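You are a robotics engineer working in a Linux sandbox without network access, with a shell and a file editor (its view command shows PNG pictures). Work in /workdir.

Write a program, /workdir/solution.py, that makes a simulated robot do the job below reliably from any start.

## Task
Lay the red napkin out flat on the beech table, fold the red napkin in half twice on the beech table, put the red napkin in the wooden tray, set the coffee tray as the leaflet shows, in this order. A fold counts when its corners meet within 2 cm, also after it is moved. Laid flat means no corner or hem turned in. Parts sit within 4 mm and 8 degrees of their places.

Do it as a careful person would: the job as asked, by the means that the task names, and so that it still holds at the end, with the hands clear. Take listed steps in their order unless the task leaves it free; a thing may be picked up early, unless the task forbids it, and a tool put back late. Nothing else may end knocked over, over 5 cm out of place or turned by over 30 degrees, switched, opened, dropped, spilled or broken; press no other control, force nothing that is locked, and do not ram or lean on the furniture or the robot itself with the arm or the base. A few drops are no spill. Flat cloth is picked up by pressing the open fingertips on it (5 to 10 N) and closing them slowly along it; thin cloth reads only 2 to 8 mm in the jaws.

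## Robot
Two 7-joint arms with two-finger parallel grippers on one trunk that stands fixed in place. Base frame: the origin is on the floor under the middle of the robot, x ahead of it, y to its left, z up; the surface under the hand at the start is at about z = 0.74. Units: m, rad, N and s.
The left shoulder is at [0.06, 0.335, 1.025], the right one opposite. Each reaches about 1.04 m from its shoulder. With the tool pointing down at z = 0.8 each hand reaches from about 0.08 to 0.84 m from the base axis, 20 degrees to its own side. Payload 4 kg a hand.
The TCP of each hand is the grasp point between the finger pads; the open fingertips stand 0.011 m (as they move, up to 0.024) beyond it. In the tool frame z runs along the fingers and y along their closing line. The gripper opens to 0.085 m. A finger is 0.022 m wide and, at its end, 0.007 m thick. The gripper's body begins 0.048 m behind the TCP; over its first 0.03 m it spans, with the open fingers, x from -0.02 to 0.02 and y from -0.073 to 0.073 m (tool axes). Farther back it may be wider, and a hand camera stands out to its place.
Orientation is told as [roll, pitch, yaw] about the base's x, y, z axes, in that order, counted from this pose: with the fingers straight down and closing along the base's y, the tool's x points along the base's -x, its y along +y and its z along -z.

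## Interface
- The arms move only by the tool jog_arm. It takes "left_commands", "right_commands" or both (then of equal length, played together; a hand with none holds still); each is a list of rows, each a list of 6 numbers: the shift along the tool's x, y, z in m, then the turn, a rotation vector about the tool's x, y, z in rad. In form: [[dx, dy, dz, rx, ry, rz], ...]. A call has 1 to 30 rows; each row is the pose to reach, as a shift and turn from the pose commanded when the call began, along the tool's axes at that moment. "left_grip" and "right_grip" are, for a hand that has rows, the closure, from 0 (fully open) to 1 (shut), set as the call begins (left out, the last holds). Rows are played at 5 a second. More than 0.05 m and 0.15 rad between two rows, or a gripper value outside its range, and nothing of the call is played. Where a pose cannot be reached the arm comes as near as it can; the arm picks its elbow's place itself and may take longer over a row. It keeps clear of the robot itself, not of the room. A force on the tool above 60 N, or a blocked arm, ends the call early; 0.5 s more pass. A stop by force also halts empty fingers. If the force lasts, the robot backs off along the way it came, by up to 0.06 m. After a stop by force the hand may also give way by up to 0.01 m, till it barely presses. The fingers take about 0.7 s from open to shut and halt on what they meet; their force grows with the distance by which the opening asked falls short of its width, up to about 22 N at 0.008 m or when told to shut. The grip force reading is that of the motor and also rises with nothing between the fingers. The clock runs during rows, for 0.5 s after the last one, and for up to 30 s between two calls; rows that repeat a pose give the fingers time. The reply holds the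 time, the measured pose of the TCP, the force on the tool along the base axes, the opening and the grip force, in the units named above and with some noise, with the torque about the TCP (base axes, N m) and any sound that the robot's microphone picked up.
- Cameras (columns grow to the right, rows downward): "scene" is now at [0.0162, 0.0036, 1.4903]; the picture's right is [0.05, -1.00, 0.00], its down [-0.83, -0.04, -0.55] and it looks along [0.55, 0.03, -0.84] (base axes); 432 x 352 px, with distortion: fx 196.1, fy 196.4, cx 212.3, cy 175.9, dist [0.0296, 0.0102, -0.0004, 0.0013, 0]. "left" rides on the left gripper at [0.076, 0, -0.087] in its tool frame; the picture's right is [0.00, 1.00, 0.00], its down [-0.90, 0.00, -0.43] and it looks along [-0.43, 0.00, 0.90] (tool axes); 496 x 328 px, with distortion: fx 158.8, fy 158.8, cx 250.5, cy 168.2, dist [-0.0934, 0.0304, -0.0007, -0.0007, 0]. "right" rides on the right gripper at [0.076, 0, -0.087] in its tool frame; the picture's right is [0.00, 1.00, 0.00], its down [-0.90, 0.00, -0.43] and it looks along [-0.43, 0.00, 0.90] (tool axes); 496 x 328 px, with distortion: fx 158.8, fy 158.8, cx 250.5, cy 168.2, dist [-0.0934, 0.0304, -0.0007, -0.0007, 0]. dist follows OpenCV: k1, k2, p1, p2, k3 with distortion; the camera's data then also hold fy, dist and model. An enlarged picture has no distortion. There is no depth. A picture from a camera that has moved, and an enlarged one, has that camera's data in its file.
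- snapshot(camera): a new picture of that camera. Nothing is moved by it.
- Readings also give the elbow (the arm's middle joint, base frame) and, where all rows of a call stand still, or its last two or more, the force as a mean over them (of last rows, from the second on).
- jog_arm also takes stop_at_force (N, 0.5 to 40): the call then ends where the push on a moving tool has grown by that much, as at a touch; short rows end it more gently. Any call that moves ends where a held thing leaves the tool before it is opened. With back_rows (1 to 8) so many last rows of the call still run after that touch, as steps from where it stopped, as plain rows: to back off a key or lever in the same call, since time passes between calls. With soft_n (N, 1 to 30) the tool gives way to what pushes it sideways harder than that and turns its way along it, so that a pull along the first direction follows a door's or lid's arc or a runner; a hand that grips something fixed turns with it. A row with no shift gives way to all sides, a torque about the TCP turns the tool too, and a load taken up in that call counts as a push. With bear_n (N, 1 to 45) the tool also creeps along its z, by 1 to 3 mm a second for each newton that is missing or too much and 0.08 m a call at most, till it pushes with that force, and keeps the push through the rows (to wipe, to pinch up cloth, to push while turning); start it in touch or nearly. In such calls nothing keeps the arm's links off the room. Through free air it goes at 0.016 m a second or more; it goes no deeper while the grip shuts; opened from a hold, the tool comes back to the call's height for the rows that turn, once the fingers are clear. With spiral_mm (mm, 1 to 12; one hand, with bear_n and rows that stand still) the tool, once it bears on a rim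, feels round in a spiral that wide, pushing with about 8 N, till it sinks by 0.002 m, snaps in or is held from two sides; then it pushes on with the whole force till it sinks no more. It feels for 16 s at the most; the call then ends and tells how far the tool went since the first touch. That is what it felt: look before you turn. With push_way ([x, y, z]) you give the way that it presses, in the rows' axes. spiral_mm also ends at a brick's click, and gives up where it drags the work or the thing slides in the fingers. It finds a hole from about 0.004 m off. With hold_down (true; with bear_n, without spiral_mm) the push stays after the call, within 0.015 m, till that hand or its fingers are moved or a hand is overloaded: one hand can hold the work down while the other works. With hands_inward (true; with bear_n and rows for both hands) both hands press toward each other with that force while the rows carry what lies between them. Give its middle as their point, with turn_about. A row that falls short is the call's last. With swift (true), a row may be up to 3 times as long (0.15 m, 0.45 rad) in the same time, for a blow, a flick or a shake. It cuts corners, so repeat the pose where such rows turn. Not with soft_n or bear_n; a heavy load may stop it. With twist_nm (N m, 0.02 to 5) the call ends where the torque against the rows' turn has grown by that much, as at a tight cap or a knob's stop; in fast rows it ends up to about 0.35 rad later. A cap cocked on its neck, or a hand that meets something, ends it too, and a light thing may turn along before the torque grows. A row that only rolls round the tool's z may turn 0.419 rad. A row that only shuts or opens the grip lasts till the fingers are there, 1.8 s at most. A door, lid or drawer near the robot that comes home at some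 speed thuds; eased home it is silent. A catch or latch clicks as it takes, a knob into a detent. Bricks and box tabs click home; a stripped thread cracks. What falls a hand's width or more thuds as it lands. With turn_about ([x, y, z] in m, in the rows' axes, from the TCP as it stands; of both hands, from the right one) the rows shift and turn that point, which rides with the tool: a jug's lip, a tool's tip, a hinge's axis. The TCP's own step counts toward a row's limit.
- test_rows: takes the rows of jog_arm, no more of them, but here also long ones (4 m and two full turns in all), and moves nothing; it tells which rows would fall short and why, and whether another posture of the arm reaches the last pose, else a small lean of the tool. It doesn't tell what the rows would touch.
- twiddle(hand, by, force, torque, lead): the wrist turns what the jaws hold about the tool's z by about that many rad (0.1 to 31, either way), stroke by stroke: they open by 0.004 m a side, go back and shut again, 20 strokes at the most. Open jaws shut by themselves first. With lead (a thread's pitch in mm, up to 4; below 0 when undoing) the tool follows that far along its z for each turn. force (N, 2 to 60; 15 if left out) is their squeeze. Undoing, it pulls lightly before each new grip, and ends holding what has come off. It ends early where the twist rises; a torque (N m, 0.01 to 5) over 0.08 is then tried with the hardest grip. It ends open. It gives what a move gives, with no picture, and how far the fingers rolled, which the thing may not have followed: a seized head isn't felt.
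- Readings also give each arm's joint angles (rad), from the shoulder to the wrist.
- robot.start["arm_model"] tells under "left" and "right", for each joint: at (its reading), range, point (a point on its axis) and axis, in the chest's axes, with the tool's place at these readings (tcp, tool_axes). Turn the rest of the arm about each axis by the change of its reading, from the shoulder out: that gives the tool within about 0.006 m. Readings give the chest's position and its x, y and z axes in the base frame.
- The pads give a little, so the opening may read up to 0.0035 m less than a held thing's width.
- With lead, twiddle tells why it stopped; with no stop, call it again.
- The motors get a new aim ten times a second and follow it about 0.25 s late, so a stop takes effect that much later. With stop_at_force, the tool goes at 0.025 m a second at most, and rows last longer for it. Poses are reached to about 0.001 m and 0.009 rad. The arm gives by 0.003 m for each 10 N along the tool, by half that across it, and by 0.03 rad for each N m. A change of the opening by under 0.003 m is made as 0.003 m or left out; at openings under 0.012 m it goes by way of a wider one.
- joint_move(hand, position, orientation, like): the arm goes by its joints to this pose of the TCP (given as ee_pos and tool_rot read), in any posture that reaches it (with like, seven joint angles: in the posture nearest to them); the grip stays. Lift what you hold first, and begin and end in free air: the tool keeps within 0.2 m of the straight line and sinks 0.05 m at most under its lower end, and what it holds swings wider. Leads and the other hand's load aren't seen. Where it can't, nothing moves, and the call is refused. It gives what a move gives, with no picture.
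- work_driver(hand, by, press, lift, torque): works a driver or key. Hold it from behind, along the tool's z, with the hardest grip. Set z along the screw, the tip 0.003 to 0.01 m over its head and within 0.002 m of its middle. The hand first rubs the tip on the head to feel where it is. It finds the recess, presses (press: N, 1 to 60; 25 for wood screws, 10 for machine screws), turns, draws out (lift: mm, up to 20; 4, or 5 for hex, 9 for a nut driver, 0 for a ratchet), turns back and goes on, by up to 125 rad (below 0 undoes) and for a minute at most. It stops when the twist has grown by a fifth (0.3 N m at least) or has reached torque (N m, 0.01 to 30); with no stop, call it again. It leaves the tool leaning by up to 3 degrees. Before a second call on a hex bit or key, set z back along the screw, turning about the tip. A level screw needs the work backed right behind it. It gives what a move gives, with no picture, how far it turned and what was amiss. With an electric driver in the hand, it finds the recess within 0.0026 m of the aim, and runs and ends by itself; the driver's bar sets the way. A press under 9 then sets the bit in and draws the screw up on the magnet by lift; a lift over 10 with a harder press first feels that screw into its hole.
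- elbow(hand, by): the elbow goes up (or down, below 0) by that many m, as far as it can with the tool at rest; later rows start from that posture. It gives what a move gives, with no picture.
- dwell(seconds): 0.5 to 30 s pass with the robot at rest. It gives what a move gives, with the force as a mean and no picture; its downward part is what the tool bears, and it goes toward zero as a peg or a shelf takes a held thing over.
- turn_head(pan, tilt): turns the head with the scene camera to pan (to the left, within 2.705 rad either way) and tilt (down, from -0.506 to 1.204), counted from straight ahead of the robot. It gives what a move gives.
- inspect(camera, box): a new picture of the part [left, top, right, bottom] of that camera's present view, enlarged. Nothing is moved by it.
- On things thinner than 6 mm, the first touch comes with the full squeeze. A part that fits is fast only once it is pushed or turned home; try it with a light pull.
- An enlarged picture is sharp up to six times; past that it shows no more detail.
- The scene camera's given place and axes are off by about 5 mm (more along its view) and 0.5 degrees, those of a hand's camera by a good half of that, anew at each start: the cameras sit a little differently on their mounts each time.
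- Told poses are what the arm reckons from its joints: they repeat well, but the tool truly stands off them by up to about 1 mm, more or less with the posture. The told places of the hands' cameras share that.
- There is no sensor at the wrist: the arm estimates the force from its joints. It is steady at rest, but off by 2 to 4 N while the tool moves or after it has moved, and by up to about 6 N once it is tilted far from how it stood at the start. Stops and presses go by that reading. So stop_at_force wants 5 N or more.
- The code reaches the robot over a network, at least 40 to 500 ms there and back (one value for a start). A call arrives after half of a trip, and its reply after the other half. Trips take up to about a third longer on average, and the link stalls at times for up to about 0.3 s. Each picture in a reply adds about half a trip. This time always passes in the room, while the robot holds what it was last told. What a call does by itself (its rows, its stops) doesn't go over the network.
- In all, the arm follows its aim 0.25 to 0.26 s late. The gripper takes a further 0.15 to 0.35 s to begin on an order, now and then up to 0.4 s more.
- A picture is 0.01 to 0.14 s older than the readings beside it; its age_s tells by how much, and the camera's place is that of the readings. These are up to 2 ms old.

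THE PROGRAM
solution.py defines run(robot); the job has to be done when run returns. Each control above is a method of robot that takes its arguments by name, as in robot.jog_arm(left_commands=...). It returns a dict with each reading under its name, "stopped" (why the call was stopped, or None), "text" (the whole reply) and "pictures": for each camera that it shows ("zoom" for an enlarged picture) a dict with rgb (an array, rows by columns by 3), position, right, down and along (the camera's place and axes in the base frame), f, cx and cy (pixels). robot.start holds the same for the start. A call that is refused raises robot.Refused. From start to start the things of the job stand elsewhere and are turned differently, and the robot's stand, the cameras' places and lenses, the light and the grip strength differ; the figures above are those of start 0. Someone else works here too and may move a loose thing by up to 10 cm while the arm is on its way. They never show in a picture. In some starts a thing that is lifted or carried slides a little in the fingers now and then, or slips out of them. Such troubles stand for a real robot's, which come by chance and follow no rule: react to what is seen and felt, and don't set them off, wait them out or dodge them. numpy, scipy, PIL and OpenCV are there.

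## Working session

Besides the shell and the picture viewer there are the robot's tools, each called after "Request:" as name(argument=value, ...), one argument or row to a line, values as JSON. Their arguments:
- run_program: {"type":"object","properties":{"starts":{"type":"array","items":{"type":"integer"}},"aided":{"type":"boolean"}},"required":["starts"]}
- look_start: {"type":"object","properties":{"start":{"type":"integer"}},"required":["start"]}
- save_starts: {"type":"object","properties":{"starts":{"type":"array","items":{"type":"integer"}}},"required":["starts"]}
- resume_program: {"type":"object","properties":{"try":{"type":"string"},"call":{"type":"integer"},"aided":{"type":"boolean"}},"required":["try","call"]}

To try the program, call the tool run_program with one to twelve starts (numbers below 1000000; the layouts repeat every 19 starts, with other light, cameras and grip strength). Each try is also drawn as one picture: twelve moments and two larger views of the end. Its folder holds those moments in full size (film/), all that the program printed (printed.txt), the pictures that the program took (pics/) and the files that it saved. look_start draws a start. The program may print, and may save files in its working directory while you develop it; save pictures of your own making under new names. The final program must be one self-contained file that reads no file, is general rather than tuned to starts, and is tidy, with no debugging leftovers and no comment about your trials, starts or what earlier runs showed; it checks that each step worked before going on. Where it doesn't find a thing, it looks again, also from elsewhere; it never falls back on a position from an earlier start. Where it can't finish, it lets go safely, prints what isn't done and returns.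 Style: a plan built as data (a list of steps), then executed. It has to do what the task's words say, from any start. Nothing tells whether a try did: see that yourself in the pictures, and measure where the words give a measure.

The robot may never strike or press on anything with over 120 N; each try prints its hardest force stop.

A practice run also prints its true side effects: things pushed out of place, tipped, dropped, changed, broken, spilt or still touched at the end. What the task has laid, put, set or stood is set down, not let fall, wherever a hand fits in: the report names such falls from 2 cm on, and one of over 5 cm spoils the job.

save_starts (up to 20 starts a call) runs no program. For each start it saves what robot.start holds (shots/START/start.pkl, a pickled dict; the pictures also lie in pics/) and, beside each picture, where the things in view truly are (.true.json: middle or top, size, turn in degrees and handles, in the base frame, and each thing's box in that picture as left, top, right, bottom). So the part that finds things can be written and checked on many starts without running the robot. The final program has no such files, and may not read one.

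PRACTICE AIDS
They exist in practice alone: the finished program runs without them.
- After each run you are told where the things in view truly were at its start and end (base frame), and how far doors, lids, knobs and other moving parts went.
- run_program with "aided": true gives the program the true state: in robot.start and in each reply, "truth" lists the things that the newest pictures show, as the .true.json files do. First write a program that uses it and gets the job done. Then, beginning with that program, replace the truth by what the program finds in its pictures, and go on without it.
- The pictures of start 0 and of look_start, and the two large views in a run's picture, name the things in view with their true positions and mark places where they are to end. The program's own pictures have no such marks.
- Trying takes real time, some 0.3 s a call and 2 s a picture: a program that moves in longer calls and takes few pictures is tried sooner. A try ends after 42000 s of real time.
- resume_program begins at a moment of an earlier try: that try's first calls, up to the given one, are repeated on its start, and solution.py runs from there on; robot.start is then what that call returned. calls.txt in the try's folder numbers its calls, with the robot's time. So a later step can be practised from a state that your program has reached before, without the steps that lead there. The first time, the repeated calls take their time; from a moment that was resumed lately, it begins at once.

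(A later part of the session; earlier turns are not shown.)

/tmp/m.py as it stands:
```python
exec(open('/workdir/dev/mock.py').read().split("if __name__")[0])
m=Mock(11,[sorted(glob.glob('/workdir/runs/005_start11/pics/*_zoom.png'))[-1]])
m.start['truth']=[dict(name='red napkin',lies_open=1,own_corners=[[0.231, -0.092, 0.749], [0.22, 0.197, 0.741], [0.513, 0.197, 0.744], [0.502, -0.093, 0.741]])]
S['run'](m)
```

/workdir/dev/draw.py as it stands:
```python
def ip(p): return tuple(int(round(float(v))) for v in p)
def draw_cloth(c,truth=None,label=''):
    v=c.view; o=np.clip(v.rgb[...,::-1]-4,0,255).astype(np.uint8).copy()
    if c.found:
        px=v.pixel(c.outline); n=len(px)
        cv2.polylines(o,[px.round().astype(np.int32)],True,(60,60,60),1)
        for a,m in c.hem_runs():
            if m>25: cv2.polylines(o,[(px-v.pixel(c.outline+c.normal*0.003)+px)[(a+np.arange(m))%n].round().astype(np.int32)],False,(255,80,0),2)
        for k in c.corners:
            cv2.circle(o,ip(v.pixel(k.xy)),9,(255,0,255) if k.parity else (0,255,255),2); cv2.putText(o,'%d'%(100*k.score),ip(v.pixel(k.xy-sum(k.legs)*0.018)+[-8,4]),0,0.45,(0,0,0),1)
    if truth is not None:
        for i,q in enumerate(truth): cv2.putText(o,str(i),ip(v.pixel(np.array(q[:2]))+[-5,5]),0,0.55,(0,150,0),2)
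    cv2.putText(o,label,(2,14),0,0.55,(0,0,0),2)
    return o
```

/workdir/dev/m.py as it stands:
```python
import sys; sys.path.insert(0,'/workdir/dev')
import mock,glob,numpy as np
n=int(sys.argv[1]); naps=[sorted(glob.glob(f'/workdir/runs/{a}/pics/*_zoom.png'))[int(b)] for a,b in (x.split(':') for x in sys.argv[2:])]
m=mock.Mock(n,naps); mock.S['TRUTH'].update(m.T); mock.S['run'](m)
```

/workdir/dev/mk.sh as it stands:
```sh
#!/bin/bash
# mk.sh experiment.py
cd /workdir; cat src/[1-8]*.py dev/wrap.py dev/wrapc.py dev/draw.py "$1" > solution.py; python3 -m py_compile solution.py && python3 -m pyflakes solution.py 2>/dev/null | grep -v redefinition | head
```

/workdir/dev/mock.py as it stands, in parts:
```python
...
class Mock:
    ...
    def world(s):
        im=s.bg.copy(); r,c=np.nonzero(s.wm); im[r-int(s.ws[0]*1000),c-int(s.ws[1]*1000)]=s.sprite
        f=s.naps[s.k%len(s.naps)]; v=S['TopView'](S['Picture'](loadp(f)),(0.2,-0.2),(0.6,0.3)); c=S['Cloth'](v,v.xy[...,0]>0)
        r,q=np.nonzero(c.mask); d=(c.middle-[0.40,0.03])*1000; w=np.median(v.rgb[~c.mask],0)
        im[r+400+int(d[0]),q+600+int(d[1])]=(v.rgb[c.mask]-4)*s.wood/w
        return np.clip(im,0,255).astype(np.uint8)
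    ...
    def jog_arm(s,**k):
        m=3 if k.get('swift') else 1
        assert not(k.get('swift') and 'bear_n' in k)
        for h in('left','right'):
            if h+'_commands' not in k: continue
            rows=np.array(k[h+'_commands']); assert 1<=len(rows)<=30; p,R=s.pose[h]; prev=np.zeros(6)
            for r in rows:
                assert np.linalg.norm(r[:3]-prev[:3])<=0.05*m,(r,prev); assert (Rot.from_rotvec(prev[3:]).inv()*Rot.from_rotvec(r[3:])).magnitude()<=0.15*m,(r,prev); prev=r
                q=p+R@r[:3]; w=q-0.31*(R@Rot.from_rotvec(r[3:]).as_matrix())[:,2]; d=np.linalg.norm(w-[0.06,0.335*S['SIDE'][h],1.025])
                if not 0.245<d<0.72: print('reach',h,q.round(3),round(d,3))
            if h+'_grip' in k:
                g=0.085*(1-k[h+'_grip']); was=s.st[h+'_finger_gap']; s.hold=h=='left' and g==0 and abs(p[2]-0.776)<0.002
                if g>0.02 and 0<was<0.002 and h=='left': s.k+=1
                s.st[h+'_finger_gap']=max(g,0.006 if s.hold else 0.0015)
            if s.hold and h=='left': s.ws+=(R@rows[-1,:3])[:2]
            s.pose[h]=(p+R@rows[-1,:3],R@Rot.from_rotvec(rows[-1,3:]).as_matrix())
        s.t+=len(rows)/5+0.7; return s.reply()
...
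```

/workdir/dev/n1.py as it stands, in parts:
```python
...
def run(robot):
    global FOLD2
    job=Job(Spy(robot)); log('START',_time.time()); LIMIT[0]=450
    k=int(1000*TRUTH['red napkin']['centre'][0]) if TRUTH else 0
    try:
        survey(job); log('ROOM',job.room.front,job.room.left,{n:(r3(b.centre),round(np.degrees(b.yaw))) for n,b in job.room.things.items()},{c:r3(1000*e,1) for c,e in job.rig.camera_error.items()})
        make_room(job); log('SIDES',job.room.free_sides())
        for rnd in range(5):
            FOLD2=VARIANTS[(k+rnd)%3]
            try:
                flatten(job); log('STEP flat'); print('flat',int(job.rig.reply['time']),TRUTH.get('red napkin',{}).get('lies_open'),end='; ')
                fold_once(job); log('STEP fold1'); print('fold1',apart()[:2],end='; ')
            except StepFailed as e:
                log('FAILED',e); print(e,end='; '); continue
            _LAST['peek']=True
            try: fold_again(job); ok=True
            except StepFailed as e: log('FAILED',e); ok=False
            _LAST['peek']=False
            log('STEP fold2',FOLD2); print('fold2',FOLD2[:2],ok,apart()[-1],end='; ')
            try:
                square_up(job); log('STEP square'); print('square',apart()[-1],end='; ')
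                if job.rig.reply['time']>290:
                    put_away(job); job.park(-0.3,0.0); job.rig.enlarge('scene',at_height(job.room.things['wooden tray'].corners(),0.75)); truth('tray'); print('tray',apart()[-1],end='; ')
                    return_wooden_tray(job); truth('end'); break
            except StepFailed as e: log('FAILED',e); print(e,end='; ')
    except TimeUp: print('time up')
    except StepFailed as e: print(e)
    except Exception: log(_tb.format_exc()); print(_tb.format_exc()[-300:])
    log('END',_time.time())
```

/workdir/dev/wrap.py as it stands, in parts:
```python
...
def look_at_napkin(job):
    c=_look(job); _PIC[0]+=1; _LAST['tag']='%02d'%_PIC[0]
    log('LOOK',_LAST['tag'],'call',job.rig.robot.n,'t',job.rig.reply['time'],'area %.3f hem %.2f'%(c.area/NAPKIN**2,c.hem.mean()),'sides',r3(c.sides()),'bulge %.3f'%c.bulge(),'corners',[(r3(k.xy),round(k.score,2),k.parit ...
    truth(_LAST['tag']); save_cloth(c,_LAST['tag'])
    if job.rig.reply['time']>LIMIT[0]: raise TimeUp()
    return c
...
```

View /tmp/m0.png

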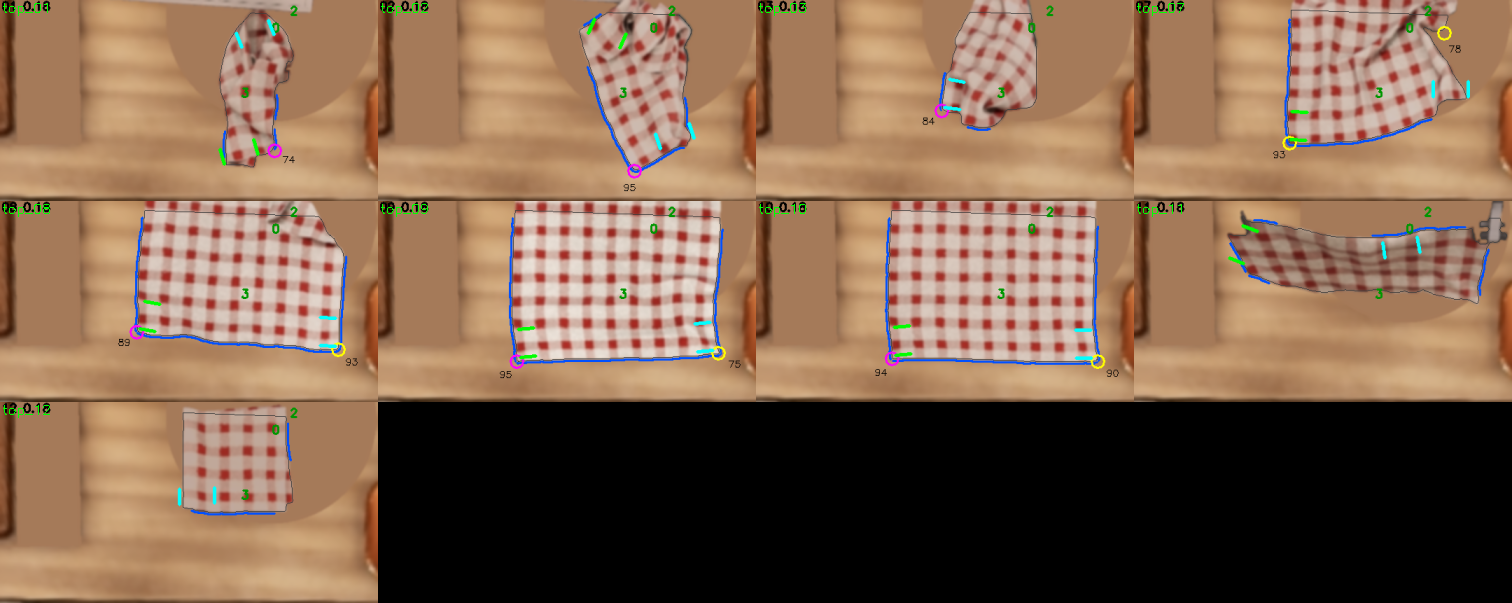

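View /tmp/m1.png

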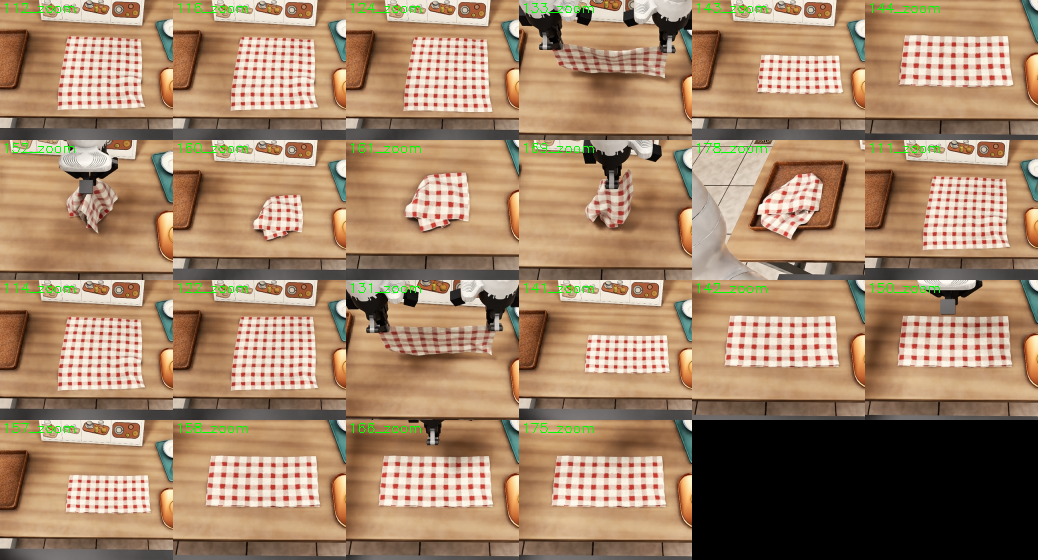

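```bash
cd /workdir; sed -i 's/s.bg\[np.linalg.norm(s.v.xy-s.T\[.red napkin.\]\[.centre.\]\[:2\],axis=-1)<0.15\]=s.wood/s.bg[(np.linalg.norm(s.v.xy-s.T["red napkin"]["centre"][:2],axis=-1)<0.15)\&(s.v.xy[...,0]<0.55)]=s.wood/; s/d=(c.middle-\[0.40,0.03\])/d=(c.middle-[0.38,0.03])/' dev/mock.py
time python3 dev/m.py 0 009_start11:1 009_start11:2 009_start11:4 013_start11:-7 013_start11:-7 2>&1 | tail -20; grep -v "^TRUE" /tmp/mock/log.txt | sed 's/ q\[[^]]*\]//g; s/ F\[[^]]*\]//g' | cut -c1-200 | sed -n '9,130p'
```

```text
reach left [0.26  0.209 0.768] 0.242
reach left [0.26  0.209 0.768] 0.242
reach left [0.26  0.209 0.768] 0.242
reach left [0.26  0.209 0.768] 0.242
reach left [0.26  0.209 0.768] 0.242
reach left [0.26  0.209 0.768] 0.242
reach left [0.26  0.209 0.768] 0.242
reach left [0.26  0.209 0.768] 0.242
reach left [0.26  0.209 0.768] 0.242
reach left [0.26  0.209 0.768] 0.242
reach left [0.26  0.209 0.768] 0.242
reach left [0.26  0.209 0.768] 0.242
time up
ROOM 0.20950000000000002 0.6360000000000001 {'crockery tray': ([.52,-.304],-78),'wooden tray': ([.395,.24],-120),'leaflet': ([.745,-.059],-82),'coffee tray': ([.308,-.268],-96)} {'left': [0,0,0,0,0,.0
#8 jog_ 4 {'swift': True,'left_grip': 0.47} t 4.5  L [.455,.34,1.026] [0,0,2.61] gap 0.04499999999999999
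#9 snapshot left
#10 jog_ 6 {} t 6.4  L [.455,.34,.806] [0,0,2.61] gap 0.04499999999999999
#11 jog_ 6 {'stop_at_force': 8} t 8.3  L [.455,.34,.776] [0,0,2.61] gap 0.04499999999999999
#12 jog_ 1 {'left_grip': 1.0} t 9.2  L [.455,.34,.776] [0,0,2.61] gap 0.006
#13 jog_ 9 {} t 11.7  L [.455,.559,.776] [0,0,2.61] gap 0.006
#14 jog_ 1 {'left_grip': 0.53} t 12.6  L [.455,.559,.776] [0,0,2.61] gap 0.04
#15 jog_ 2 {} t 13.7  L [.455,.559,.856] [0,0,2.61] gap 0.04
#16 jog_ 4 {'swift': True} t 15.2  L [.395,.518,1.06] [0,0,1.57] gap 0.04
#17 snapshot left
SIDES (np.float64(-.13584512833389178),np.float64(0.28805395676645396))
#18 jog_ 4 {'swift': True} t 16.7  L [.42,.348,1.02] [0,0,1.57] gap 0.04 R [.42,-.28,1.02] [0,0,-1.57] gap 0.0851
#19 inspect scene
LOOK 01 call 19 t 16.7 area 0.950 hem 0.92 sides [.29,.288,.268,.289] bulge 0.009 corners [([.535,.168],.95,0),([.242,.17],.95,1),([.253,-.119],.76,0),([.522,-.12],.84,1)]
#20 jog_ 5 {'swift': True,'left_grip': 1.0,'right_grip': 1.0} t 18.4  L [.515,.149,.824] [0,0,1.57] gap 0.0015 R [.271,-.099,.824] [0,0,-1.57] gap 0.0015
#21 jog_ 3 {} t 19.7  L [.515,.149,.77] [0,0,1.57] gap 0.0015 R [.271,-.099,.77] [0,0,-1.57] gap 0.0015
#22 jog_ 6 {'bear_n': 4} t 21.6  L [.525,.159,.77] [0,0,1.57] gap 0.0015 R [.261,-.11,.77] [0,0,-1.57] gap 0.0015
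#23 jog_ 2 {} t 22.7  L [.525,.159,.829] [0,0,1.57] gap 0.0015 R [.261,-.11,.829] [0,0,-1.57] gap 0.0015
#24 jog_ 4 {'swift': True,'left_grip': 1.0,'right_grip': 1.0} t 24.2  L [.261,.151,.824] [0,0,1.57] gap 0.0015 R [.503,-.102,.824] [0,0,-1.57] gap 0.0015
#25 jog_ 3 {} t 25.5  L [.261,.151,.77] [0,0,1.57] gap 0.0015 R [.503,-.102,.77] [0,0,-1.57] gap 0.0015
#26 jog_ 6 {'bear_n': 4} t 27.4  L [.252,.161,.77] [0,0,1.57] gap 0.0015 R [.512,-.112,.77] [0,0,-1.57] gap 0.0015
#27 jog_ 2 {} t 28.5  L [.252,.161,.829] [0,0,1.57] gap 0.0015 R [.512,-.112,.829] [0,0,-1.57] gap 0.0015
#28 jog_ 5 {'swift': True} t 30.2  L [.42,.348,1.02] [0,0,1.57] gap 0.0015 R [.42,-.28,1.02] [0,0,-1.57] gap 0.0015
#29 inspect scene
LOOK 02 call 29 t 30.2 area 0.950 hem 0.92 sides [.29,.288,.268,.289] bulge 0.009 corners [([.535,.168],.95,0),([.242,.17],.95,1),([.253,-.119],.76,0),([.522,-.12],.84,1)]
#30 jog_ 5 {'swift': True,'left_grip': 1.0,'right_grip': 1.0} t 31.9  L [.515,.149,.824] [0,0,1.57] gap 0.0015 R [.271,-.099,.824] [0,0,-1.57] gap 0.0015
#31 jog_ 3 {} t 33.2  L [.515,.149,.77] [0,0,1.57] gap 0.0015 R [.271,-.099,.77] [0,0,-1.57] gap 0.0015
#32 jog_ 6 {'bear_n': 4} t 35.1  L [.525,.159,.77] [0,0,1.57] gap 0.0015 R [.261,-.11,.77] [0,0,-1.57] gap 0.0015
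#33 jog_ 2 {} t 36.2  L [.525,.159,.829] [0,0,1.57] gap 0.0015 R [.261,-.11,.829] [0,0,-1.57] gap 0.0015
#34 jog_ 4 {'swift': True,'left_grip': 1.0,'right_grip': 1.0} t 37.7  L [.261,.151,.824] [0,0,1.57] gap 0.0015 R [.503,-.102,.824] [0,0,-1.57] gap 0.0015
#35 jog_ 3 {} t 39.0  L [.261,.151,.77] [0,0,1.57] gap 0.0015 R [.503,-.102,.77] [0,0,-1.57] gap 0.0015
#36 jog_ 6 {'bear_n': 4} t 40.9  L [.252,.161,.77] [0,0,1.57] gap 0.0015 R [.512,-.112,.77] [0,0,-1.57] gap 0.0015
#37 jog_ 2 {} t 42.0  L [.252,.161,.829] [0,0,1.57] gap 0.0015 R [.512,-.112,.829] [0,0,-1.57] gap 0.0015
#38 jog_ 5 {'swift': True} t 43.7  L [.42,.348,1.02] [0,0,1.57] gap 0.0015 R [.42,-.28,1.02] [0,0,-1.57] gap 0.0015
#39 inspect scene
LOOK 03 call 39 t 43.7 area 0.950 hem 0.92 sides [.29,.288,.268,.289] bulge 0.009 corners [([.535,.168],.95,0),([.242,.17],.95,1),([.253,-.119],.76,0),([.522,-.12],.84,1)]
PLAN n 2 by_corners True way 1 turn 0.05 span 0.260 widest 0.263 cost 0.13 cpu 0.0
TAKE {'left': ('corner',[.509,.156],86,.04),'right': ('corner',[.496,-.106],-89,.04)}
#40 jog_ 5 {'swift': True,'left_grip': 0.53,'right_grip': 0.53} t 45.4  L [.509,.156,.867] [0,0,1.51] gap 0.04 R [.496,-.106,.867] [0,0,-1.55] gap 0.04
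#41 snapshot left
  like 1.00
#42 snapshot right
  like 1.00
NEAR True {'left': [-5.0,3.0],'right': [-4.0,3.0]}
#43 jog_ 4 {} t 46.9  L [.504,.159,.768] [0,0,1.51] gap 0.04 R [.492,-.103,.768] [0,0,-1.55] gap 0.04
#44 jog_ 4 {'bear_n': 7} t 48.4  L [.504,.159,.768] [0,0,1.51] gap 0.04 R [.492,-.101,.768] [0,0,-1.55] gap 0.04
#45 jog_ 4 {'bear_n': 7,'left_grip': 1.0,'right_grip': 1.0} t 49.9  L [.504,.159,.768] [0,0,1.51] gap 0.0015 R [.492,-.101,.768] [0,0,-1.55] gap 0.0015
#46 jog_ 13 {} t 53.2  L [.24,.204,1.1] [0,0,1.57] gap 0.0015 R [.24,-.056,1.1] [0,0,-1.57] gap 0.0015
#47 jog_ 18 {} t 57.5  L [.5,.204,.768] [0,0,1.57] gap 0.0015 R [.499,-.056,.768] [0,0,-1.57] gap 0.0015
#48 jog_ 2 {'bear_n': 4} t 58.6  L [.5,.204,.768] [0,0,1.57] gap 0.0015 R [.499,-.056,.768] [0,0,-1.57] gap 0.0015
#49 jog_ 7 {'bear_n': 4,'left_grip': 0.48,'right_grip': 0.48} t 60.7  L [.535,.208,.768] [0,0,1.57] gap 0.044 R [.534,-.06,.768] [0,0,-1.57] gap 0.044
#50 jog_ 2 {} t 61.8  L [.535,.208,.828] [0,0,1.57] gap 0.044 R [.534,-.06,.828] [0,0,-1.57] gap 0.044
#51 jog_ 5 {'swift': True} t 63.5  L [.42,.348,1.02] [0,0,1.57] gap 0.044 R [.42,-.28,1.02] [0,0,-1.57] gap 0.044
#52 inspect scene
LOOK 04 call 52 t 63.5 area 0.500 hem 0.67 sides [.143,.296,.142,.291] bulge 0.007 corners [([.32,.174],.8,1),([.315,-.122],.9,0),([.461,-.119],.74,0)]
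PLAN n 2 by_corners True way -1 turn 0.01 span 0.262 widest 0.263 cost 0.45 cpu 0.0
TAKE {'left': ('corner',[.344,.161],85,.04),'right': ('corner',[.341,-.103],-92,.04)}
#53 jog_ 5 {'swift': True,'left_grip': 0.53,'right_grip': 0.53} t 65.2  L [.344,.161,.867] [0,0,1.49] gap 0.04 R [.341,-.103,.867] [0,0,-1.61] gap 0.04
#54 snapshot left
  like 1.00
#55 snapshot right
  like 1.00
NEAR True {'left': [-8.0,.0],'right': [-8.0,.0]}
#56 jog_ 4 {} t 66.7  L [.336,.161,.768] [0,0,1.49] gap 0.04 R [.333,-.103,.768] [0,0,-1.61] gap 0.04
#57 jog_ 4 {'bear_n': 7} t 68.2  L [.336,.16,.768] [0,0,1.49] gap 0.04 R [.333,-.103,.768] [0,0,-1.61] gap 0.04
#58 jog_ 4 {'bear_n': 7,'left_grip': 1.0,'right_grip': 1.0} t 69.7  L [.336,.16,.768] [0,0,1.49] gap 0.0015 R [.333,-.103,.768] [0,0,-1.61] gap 0.0015
#59 jog_ 12 {} t 72.8  L [.565,.205,1.1] [0,0,1.57] gap 0.0015 R [.564,-.058,1.1] [0,.03,-1.57] gap 0.0015
#60 jog_ 17 {} t 76.9  L [.295,.205,.768] [0,0,1.57] gap 0.0015 R [.295,-.057,.769] [0,0,-1.57] gap 0.0015
#61 jog_ 2 {'bear_n': 4} t 78.0  L [.295,.205,.768] [0,0,1.57] gap 0.0015 R [.295,-.057,.769] [0,0,-1.57] gap 0.0015
#62 jog_ 7 {'bear_n': 4,'left_grip': 0.48,'right_grip': 0.48} t 80.1  L [.26,.209,.768] [0,0,1.57] gap 0.044 R [.26,-.061,.769] [0,0,-1.57] gap 0.044
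#63 jog_ 2 {} t 81.2  L [.26,.209,.828] [0,0,1.57] gap 0.044 R [.26,-.061,.828] [0,0,-1.57] gap 0.044
#64 jog_ 5 {'swift': True} t 82.9  L [.42,.348,1.02] [0,0,1.57] gap 0.044 R [.42,-.28,1.02] [0,0,-1.57] gap 0.044
#65 inspect scene
LOOK 05 call 65 t 82.9 area 0.253 hem 0.33 sides [.14,.146,.146,.144] bulge 0.010 corners []
PLAN n 2 by_corners False way 1 turn 0.78 span 0.125 widest 0.350 cost 0.65 cpu 0.3
TAKE {'left': ('fold',[.442,.089],190,.05),'right': ('hem',[.331,-.022],0,.05)}
#66 jog_ 10 {'swift': True,'left_grip': 0.41,'right_grip': 0.41} t 85.6  L [.442,.089,.866] [0,0,-2.97] gap 0.05 R [.331,-.022,.866] [0,0,-.0] gap 0.05
#67 snapshot left
  like 1.00
#68 snapshot right
  like 1.00
NEAR True {'left': [-9.0,.0],'right': [-7.0,-.0]}
#69 jog_ 4 {} t 87.1  L [.433,.089,.766] [0,0,-2.97] gap 0.05 R [.324,-.022,.767] [0,0,-.0] gap 0.05
#70 jog_ 6 {'bear_n': 7} t 89.0  L [.423,.079,.766] [0,0,-2.97] gap 0.05 R [.337,-.009,.767] [0,0,-.0] gap 0.05
#71 jog_ 4 {'bear_n': 7,'left_grip': 1.0,'right_grip': 1.0} t 90.5  L [.423,.079,.766] [0,0,-2.97] gap 0.0015 R [.337,-.009,.767] [0,0,-.0] gap 0.0015
#72 jog_ 14 {} t 94.0  L [.239,.136,1.1] [0,0,-1.57] gap 0.0015 R [.24,.012,1.1] [0,0,.0] gap 0.0015
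#73 jog_ 3 {'stop_at_force': 5} t 95.3  L [.24,.249,1.1] [0,0,-1.57] gap 0.0015 R [.24,-.101,1.1] [0,0,.0] gap 0.0015
#74 jog_ 18 {} t 99.6  L [.5,.249,.768] [0,0,-1.57] gap 0.0015 R [.5,-.101,.769] [0,0,.0] gap 0.0015
#75 jog_ 2 {'bear_n': 4} t 100.7  L [.5,.249,.768] [0,0,-1.57] gap 0.0015 R [.5,-.101,.769] [0,0,.0] gap 0.0015
#76 jog_ 8 {'bear_n': 4,'left_grip': 0.36,'right_grip': 0.36} t 103.0  L [.54,.253,.768] [0,0,-1.57] gap 0.05400000000000001 R [.514,-.13,.769] [0,0,.0] gap 0.05400000000000001
#77 jog_ 2 {} t 104.1  L [.54,.253,.828] [0,0,-1.57] gap 0.05400000000000001 R [.514,-.13,.828] [0,0,.0] gap 0.05400000000000001
#78 jog_ 8 {'swift': True} t 106.4  L [.435,.336,1.008] [0,0,1.96] gap 0.05400000000000001 R [.432,-.261,1.008] [0,0,-1.37] gap 0.05400000000000001
#79 jog_ 2 {'swift': True} t 107.5  L [.42,.348,1.02] [0,0,1.57] gap 0.05400000000000001 R [.42,-.28,1.02] [0,0,-1.57] gap 0.05400000000000001
#80 inspect scene
LOOK 06 call 80 t 107.5 area 0.253 hem 0.33 sides [.14,.146,.146,.144] bulge 0.010 corners []
PLAN n 1 by_corners False way 1 turn 0.00 span 0.000 widest 0.000 cost 0.04 cpu 0.0
TAKE {'left': ('hem',[.331,.005],177,.05)}
#81 jog_ 9 {'swift': True,'left_grip': 0.41} t 110.0  L [.331,.005,.866] [0,0,3.1] gap 0.05
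#82 snapshot left
  like 1.00
NEAR True {'left': [-9.0,.0]}
#83 jog_ 4 {} t 111.5  L [.322,.005,.766] [0,0,3.1] gap 0.05
#84 jog_ 4 {'bear_n': 7} t 113.0  L [.322,.005,.766] [0,0,3.1] gap 0.05
#85 jog_ 4 {'bear_n': 7,'left_grip': 1.0} t 114.5  L [.322,.005,.766] [0,0,3.1] gap 0.0015
#86 jog_ 11 {} t 117.4  L [.24,.074,1.1] [0,0,3.14] gap 0.0015
#87 jog_ 18 {} t 121.7  L [.5,.074,.768] [0,0,3.14] gap 0.0015
#88 jog_ 2 {'bear_n': 4} t 122.8  L [.5,.074,.768] [0,0,3.14] gap 0.0015
#89 jog_ 4 {'bear_n': 4,'left_grip': 0.36} t 124.3  L [.515,.074,.768] [0,0,3.14] gap 0.05400000000000001
#90 jog_ 2 {} t 125.4  L [.515,.074,.828] [0,0,3.14] gap 0.05400000000000001
#91 jog_ 6 {'swift': True} t 127.3  L [.42,.348,1.02] [0,0,1.57] gap 0.05400000000000001 R [.42,-.28,1.02] [0,0,-1.57] gap 0.05400000000000001
#92 inspect scene
LOOK 07 call 92 t 127.3 area 0.950 hem 0.92 sides [.29,.288,.268,.289] bulge 0.009 corners [([.535,.168],.95,0),([.242,.17],.95,1),([.253,-.119],.76,0),([.522,-.12],.84,1)]
#93 jog_ 5 {'swift': True,'left_grip': 1.0,'right_grip': 1.0} t 129.0  L [.515,.149,.824] [0,0,1.57] gap 0.0015 R [.271,-.099,.824] [0,0,-1.57] gap 0.0015
#94 jog_ 3 {} t 130.3  L [.515,.149,.77] [0,0,1.57] gap 0.0015 R [.271,-.099,.77] [0,0,-1.57] gap 0.0015
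#95 jog_ 6 {'bear_n': 4} t 132.2  L [.525,.159,.77] [0,0,1.57] gap 0.0015 R [.261,-.11,.77] [0,0,-1.57] gap 0.0015
#96 jog_ 2 {} t 133.3  L [.525,.159,.829] [0,0,1.57] gap 0.0015 R [.261,-.11,.829] [0,0,-1.57] gap 0.0015
#97 jog_ 4 {'swift': True,'left_grip': 1.0,'right_grip': 1.0} t 134.8  L [.261,.151,.824] [0,0,1.57] gap 0.0015 R [.503,-.102,.824] [0,0,-1.57] gap 0.0015
#98 jog_ 3 {} t 136.1  L [.261,.151,.77] [0,0,1.57] gap 0.0015 R [.503,-.102,.77] [0,0,-1.57] gap 0.0015
#99 jog_ 6 {'bear_n': 4} t 138.0  L [.252,.161,.77] [0,0,1.57] gap 0.0015 R [.512,-.112,.77] [0,0,-1.57] gap 0.0015
#100 jog_ 2 {} t 139.1  L [.252,.161,.829] [0,0,1.57] gap 0.0015 R [.512,-.112,.829] [0,0,-1.57] gap 0.0015
#101 jog_ 5 {'swift': True} t 140.8  L [.42,.348,1.02] [0,0,1.57] gap 0.0015 R [.42,-.28,1.02] [0,0,-1.57] gap 0.0015
real	0m12.728s
user	0m12.734s
sys	0m0.338s
```

```bash
cd /workdir; (cat dev/n1.py; echo "def flatten(job): pass") > /tmp/v.py; dev/mk.sh /tmp/v.py; sed -i 's/>290/>29/' solution.py;  sed -i 's/if g>0.02 and 0<was<0.002/if g>0.015 and 0<was<0.002/' dev/mock.py
time python3 dev/m.py 0 009_start11:2 009_start11:4 013_start11:-7 013_start11:-7 013_start11:-7 2>&1 | tail -20; grep -v "^TRUE" /tmp/mock/log.txt | sed 's/ q\[[^]]*\]//g; s/ F\[[^]]*\]//g' | cut -c1-170 | sed -n '20,130p' | grep -v "snapshot\|inspect\|like"
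```

```text
flat 15 0.21; fold1 [20, 85]; fold2 (0.064, 0.016) True 209; square 209; tray 209; SIDES (np.float64(-.13584512833389178),np.float64(0.28805395676645396))
STEP flat
#18 jog_ 4 {'swift': True} t 16.7  L [.42,.348,1.02] [0,0,1.57] gap 0.04 R [.42,-.28,1.02] [0,0,-1.57] gap 0.0851
LOOK 01 call 19 t 16.7 area 0.976 hem 0.95 sides [.292,.293,.282,.285] bulge 0.007 corners [([.538,.17],.94,0),([.245,.175],.95,1),([.242,-.12],.92,0),([.526,-.116],.85,1
TAKE {'left': ('fold',[.392,.163],89,.042),'right': ('fold',[.385,-.099],-91,.042)}
#20 jog_ 5 {'swift': True,'left_grip': 0.51,'right_grip': 0.51} t 18.4  L [.392,.163,.867] [0,0,1.55] gap 0.042 R [.385,-.099,.867] [0,0,-1.6] gap 0.042
NEAR True {'left': [-7.0,.0],'right': [-7.0,-1.0]}
#23 jog_ 4 {} t 19.9  L [.385,.163,.767] [0,0,1.55] gap 0.042 R [.378,-.1,.767] [0,0,-1.6] gap 0.042
#24 jog_ 4 {'bear_n': 7} t 21.4  L [.385,.163,.767] [0,0,1.55] gap 0.042 R [.378,-.1,.767] [0,0,-1.6] gap 0.042
#25 jog_ 4 {'bear_n': 7,'left_grip': 1.0,'right_grip': 1.0} t 22.9  L [.385,.163,.767] [0,0,1.55] gap 0.0015 R [.378,-.1,.767] [0,0,-1.6] gap 0.0015
#26 jog_ 28 {} t 29.2  L [.431,.206,.773] [.5,0,1.57] gap 0.0015 R [.431,-.057,.773] [-.5,0,-1.57] gap 0.0015
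#27 jog_ 2 {'left_grip': 0.76,'right_grip': 0.76} t 30.3  L [.431,.206,.773] [.5,0,1.57] gap 0.020000000000000007 R [.431,-.057,.773] [-.5,0,-1.57] gap 0.0200000000000000
#28 jog_ 6 {} t 32.2  L [.476,.206,.843] [.5,0,1.57] gap 0.020000000000000007 R [.476,-.057,.843] [-.5,0,-1.57] gap 0.020000000000000007
#29 jog_ 6 {'swift': True} t 34.1  L [.42,.348,1.02] [0,0,1.57] gap 0.020000000000000007 R [.42,-.28,1.02] [0,0,-1.57] gap 0.020000000000000007
LOOK 02 call 30 t 34.1 area 0.501 hem 0.64 sides [.143,.295,.142,.291] bulge 0.007 corners [([.319,.174],.8,1),([.315,-.122],.91,0)]
STEP fold1
#31 jog_ 3 {'swift': True} t 35.4  L [.42,.348,1.02] [0,0,1.57] gap 0.020000000000000007 R [.42,-.28,1.02] [0,0,-1.57] gap 0.020000000000000007
LOOK 03 call 32 t 35.4 area 0.501 hem 0.64 sides [.143,.295,.142,.291] bulge 0.007 corners [([.319,.174],.8,1),([.315,-.122],.91,0)]
TAKE {'left': ('fold',[.443,.028],180,.064),'right': ('fold',[.329,.028],0,.064)}
#33 jog_ 9 {'swift': True,'left_grip': 0.25,'right_grip': 0.25} t 37.9  L [.444,.028,.863] [0,-.05,3.14] gap 0.064 R [.328,.028,.863] [0,-.05,-.0] gap 0.064
NEAR True {'left': [-8.0,.0],'right': [-7.0,-.0]}
#36 jog_ 4 {} t 39.4  L [.436,.028,.763] [0,-.05,3.14] gap 0.064 R [.321,.028,.763] [0,-.05,-.0] gap 0.064
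#37 jog_ 4 {'bear_n': 10} t 40.9  L [.436,.028,.763] [0,-.05,3.14] gap 0.064 R [.321,.028,.763] [0,-.05,-.0] gap 0.064
#38 jog_ 4 {'bear_n': 10,'left_grip': 1.0,'right_grip': 1.0} t 42.4  L [.436,.028,.763] [0,-.05,3.14] gap 0.0015 R [.321,.028,.763] [0,-.05,-.0] gap 0.0015
#39 jog_ 7 {} t 44.5  L [.436,.028,.922] [0,-.05,3.14] gap 0.0015 R [.321,.028,.922] [0,-.05,-.0] gap 0.0015
#41 jog_ 8 {} t 46.8  L [.435,-.133,.921] [.4,-.05,3.14] gap 0.0015 R [.32,-.132,.921] [-.4,-.05,-.0] gap 0.0015
#43 jog_ 15 {} t 50.5  L [.436,.092,.778] [.4,-.05,3.14] gap 0.0015 R [.321,.093,.778] [-.4,-.05,-.0] gap 0.0015
#45 jog_ 2 {'left_grip': 0.76,'right_grip': 0.76} t 51.6  L [.436,.092,.778] [.4,-.05,3.14] gap 0.020000000000000007 R [.321,.093,.778] [-.4,-.05,-.0] gap 0.0200000000000
#46 jog_ 7 {} t 53.7  L [.437,.152,.848] [.4,-.05,3.14] gap 0.020000000000000007 R [.321,.153,.848] [-.4,-.05,-.0] gap 0.020000000000000007
#47 jog_ 8 {'swift': True} t 56.0  L [.42,.348,1.02] [0,0,1.57] gap 0.020000000000000007 R [.42,-.28,1.02] [0,0,-1.57] gap 0.020000000000000007
LOOK 04 call 48 t 56.0 area 0.254 hem 0.32 sides [.14,.146,.146,.144] bulge 0.010 corners []
STEP fold2 (0.064,.016,10)
#49 jog_ 3 {'swift': True} t 57.3  L [.42,.348,1.02] [0,0,1.57] gap 0.020000000000000007 R [.42,-.28,1.02] [0,0,-1.57] gap 0.020000000000000007
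LOOK 05 call 50 t 57.3 area 0.254 hem 0.32 sides [.14,.146,.146,.144] bulge 0.010 corners []
TAKE {'left': ('fold',[.441,.033],89,.06)}
#51 jog_ 7 {'swift': True,'left_grip': 0.29} t 59.4  L [.443,.033,.864] [.09,0,1.56] gap 0.06
NEAR True {'left': [-8.0,.0]}
#53 jog_ 5 {} t 61.1  L [.435,.033,.766] [.09,0,1.56] gap 0.06
#54 jog_ 4 {'bear_n': 7} t 62.6  L [.435,.033,.766] [.09,0,1.56] gap 0.06
#55 jog_ 2 {'bear_n': 7,'left_grip': 0.47} t 63.7  L [.428,.033,.766] [.09,0,1.56] gap 0.04499999999999999
#56 jog_ 2 {'bear_n': 7,'left_grip': 0.65} t 64.8  L [.42,.033,.766] [.09,0,1.56] gap 0.03
#57 jog_ 2 {'bear_n': 7,'left_grip': 0.82} t 65.9  L [.413,.033,.766] [.09,0,1.56] gap 0.015000000000000005
#58 jog_ 2 {'bear_n': 7,'left_grip': 1.0} t 67.0  L [.405,.033,.766] [.09,0,1.56] gap 0.0015
#59 jog_ 8 {} t 69.3  L [.345,.034,.93] [0,0,1.56] gap 0.0015
#60 jog_ 20 {} t 74.0  L [.405,.074,.772] [0,0,1.57] gap 0.0015
#61 jog_ 2 {'bear_n': 4} t 75.1  L [.405,.074,.772] [0,0,1.57] gap 0.0015
#62 jog_ 2 {'bear_n': 4,'left_grip': 0.79} t 76.2  L [.414,.074,.772] [0,0,1.57] gap 0.017999999999999995
#63 jog_ 2 {'bear_n': 4,'left_grip': 0.58} t 77.3  L [.423,.074,.772] [0,0,1.57] gap 0.036
#64 jog_ 2 {'bear_n': 4,'left_grip': 0.36} t 78.4  L [.432,.074,.772] [0,0,1.57] gap 0.054
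#65 jog_ 5 {} t 80.1  L [.432,.074,.871] [0,0,1.57] gap 0.054
#66 jog_ 5 {'swift': True} t 81.8  L [.42,.348,1.02] [0,0,1.57] gap 0.054 R [.42,-.28,1.02] [0,0,-1.57] gap 0.020000000000000007
LOOK 06 call 67 t 81.8 area 0.254 hem 0.32 sides [.14,.146,.146,.144] bulge 0.010 corners []
STEP square
#68 jog_ 3 {'swift': True} t 83.1  L [.396,.516,1.06] [0,0,1.57] gap 0.054
#70 jog_ 4 {'swift': True} t 84.6  L [.42,.348,1.02] [0,0,1.57] gap 0.054 R [.42,-.28,1.02] [0,0,-1.57] gap 0.020000000000000007
LOOK 07 call 71 t 84.6 area 0.254 hem 0.32 sides [.14,.146,.146,.144] bulge 0.010 corners []
TAKE {'left': ('fold',[.441,.033],89,.06)}
#72 jog_ 7 {'swift': True,'left_grip': 0.29} t 86.7  L [.443,.033,.864] [.09,0,1.56] gap 0.06
NEAR True {'left': [-8.0,.0]}
#74 jog_ 5 {} t 88.4  L [.435,.033,.766] [.09,0,1.56] gap 0.06
#75 jog_ 4 {'bear_n': 7} t 89.9  L [.435,.033,.766] [.09,0,1.56] gap 0.06
#76 jog_ 2 {'bear_n': 7,'left_grip': 0.47} t 91.0  L [.428,.033,.766] [.09,0,1.56] gap 0.04499999999999999
#77 jog_ 2 {'bear_n': 7,'left_grip': 0.65} t 92.1  L [.42,.033,.766] [.09,0,1.56] gap 0.03
#78 jog_ 2 {'bear_n': 7,'left_grip': 0.82} t 93.2  L [.413,.033,.766] [.09,0,1.56] gap 0.015000000000000005
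#79 jog_ 2 {'bear_n': 7,'left_grip': 1.0} t 94.3  L [.405,.033,.766] [.09,0,1.56] gap 0.0015
#80 jog_ 8 {} t 96.6  L [.345,.034,.93] [0,0,1.56] gap 0.0015
#81 jog_ 26 {} t 102.5  L [.408,.477,.776] [0,0,2.61] gap 0.0015
#82 jog_ 2 {'bear_n': 4} t 103.6  L [.408,.477,.776] [0,0,2.61] gap 0.0015
#83 jog_ 2 {'bear_n': 4,'left_grip': 0.79} t 104.7  L [.413,.485,.776] [0,0,2.61] gap 0.017999999999999995
#84 jog_ 2 {'bear_n': 4,'left_grip': 0.58} t 105.8  L [.417,.493,.776] [0,0,2.61] gap 0.036
#85 jog_ 2 {'bear_n': 4,'left_grip': 0.36} t 106.9  L [.422,.501,.776] [0,0,2.61] gap 0.054
#86 jog_ 5 {} t 108.6  L [.422,.501,.876] [0,0,2.61] gap 0.054
#87 jog_ 8 {'swift': True} t 110.9  L [.42,0,1.02] [0,0,1.57] gap 0.054 R [.42,-.3,1.02] [0,0,-1.57] gap 0.020000000000000007
#89 jog_ 7 {'swift': True,'left_grip': 0.47} t 113.0  L [.455,.556,1.026] [0,0,2.61] gap 0.04499999999999999
#91 jog_ 6 {} t 114.9  L [.455,.556,.806] [0,0,2.61] gap 0.04499999999999999
#92 jog_ 6 {'stop_at_force': 8} t 116.8  L [.455,.556,.776] [0,0,2.61] gap 0.04499999999999999
#93 jog_ 1 {'left_grip': 1.0} t 117.7  L [.455,.556,.776] [0,0,2.61] gap 0.006
#94 jog_ 9 {} t 120.2  L [.455,.338,.776] [0,0,2.61] gap 0.006
#95 jog_ 1 {'left_grip': 0.53} t 121.1  L [.455,.338,.776] [0,0,2.61] gap 0.04
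#96 jog_ 2 {} t 122.2  L [.455,.338,.856] [0,0,2.61] gap 0.04
#97 jog_ 4 {'swift': True} t 123.7  L [.395,.298,1.06] [0,0,1.57] gap 0.04
END 1798672825.5129902
real	0m6.538s
user	0m6.453s
sys	0m0.300s
```

```bash
cd /workdir; sed -i 's/LIMIT\[0\]=450/LIMIT[0]=340/; s/>290:/>215:/' dev/n1.py; sed -i "s/if job.rig.reply\['time'\]>LIMIT\[0\]: raise TimeUp()/if job.rig.reply['time']>LIMIT[0] or job.misses>5: raise TimeUp()/" dev/wrap.py; dev/mk.sh dev/n1.py
```

```text
(no output)
```

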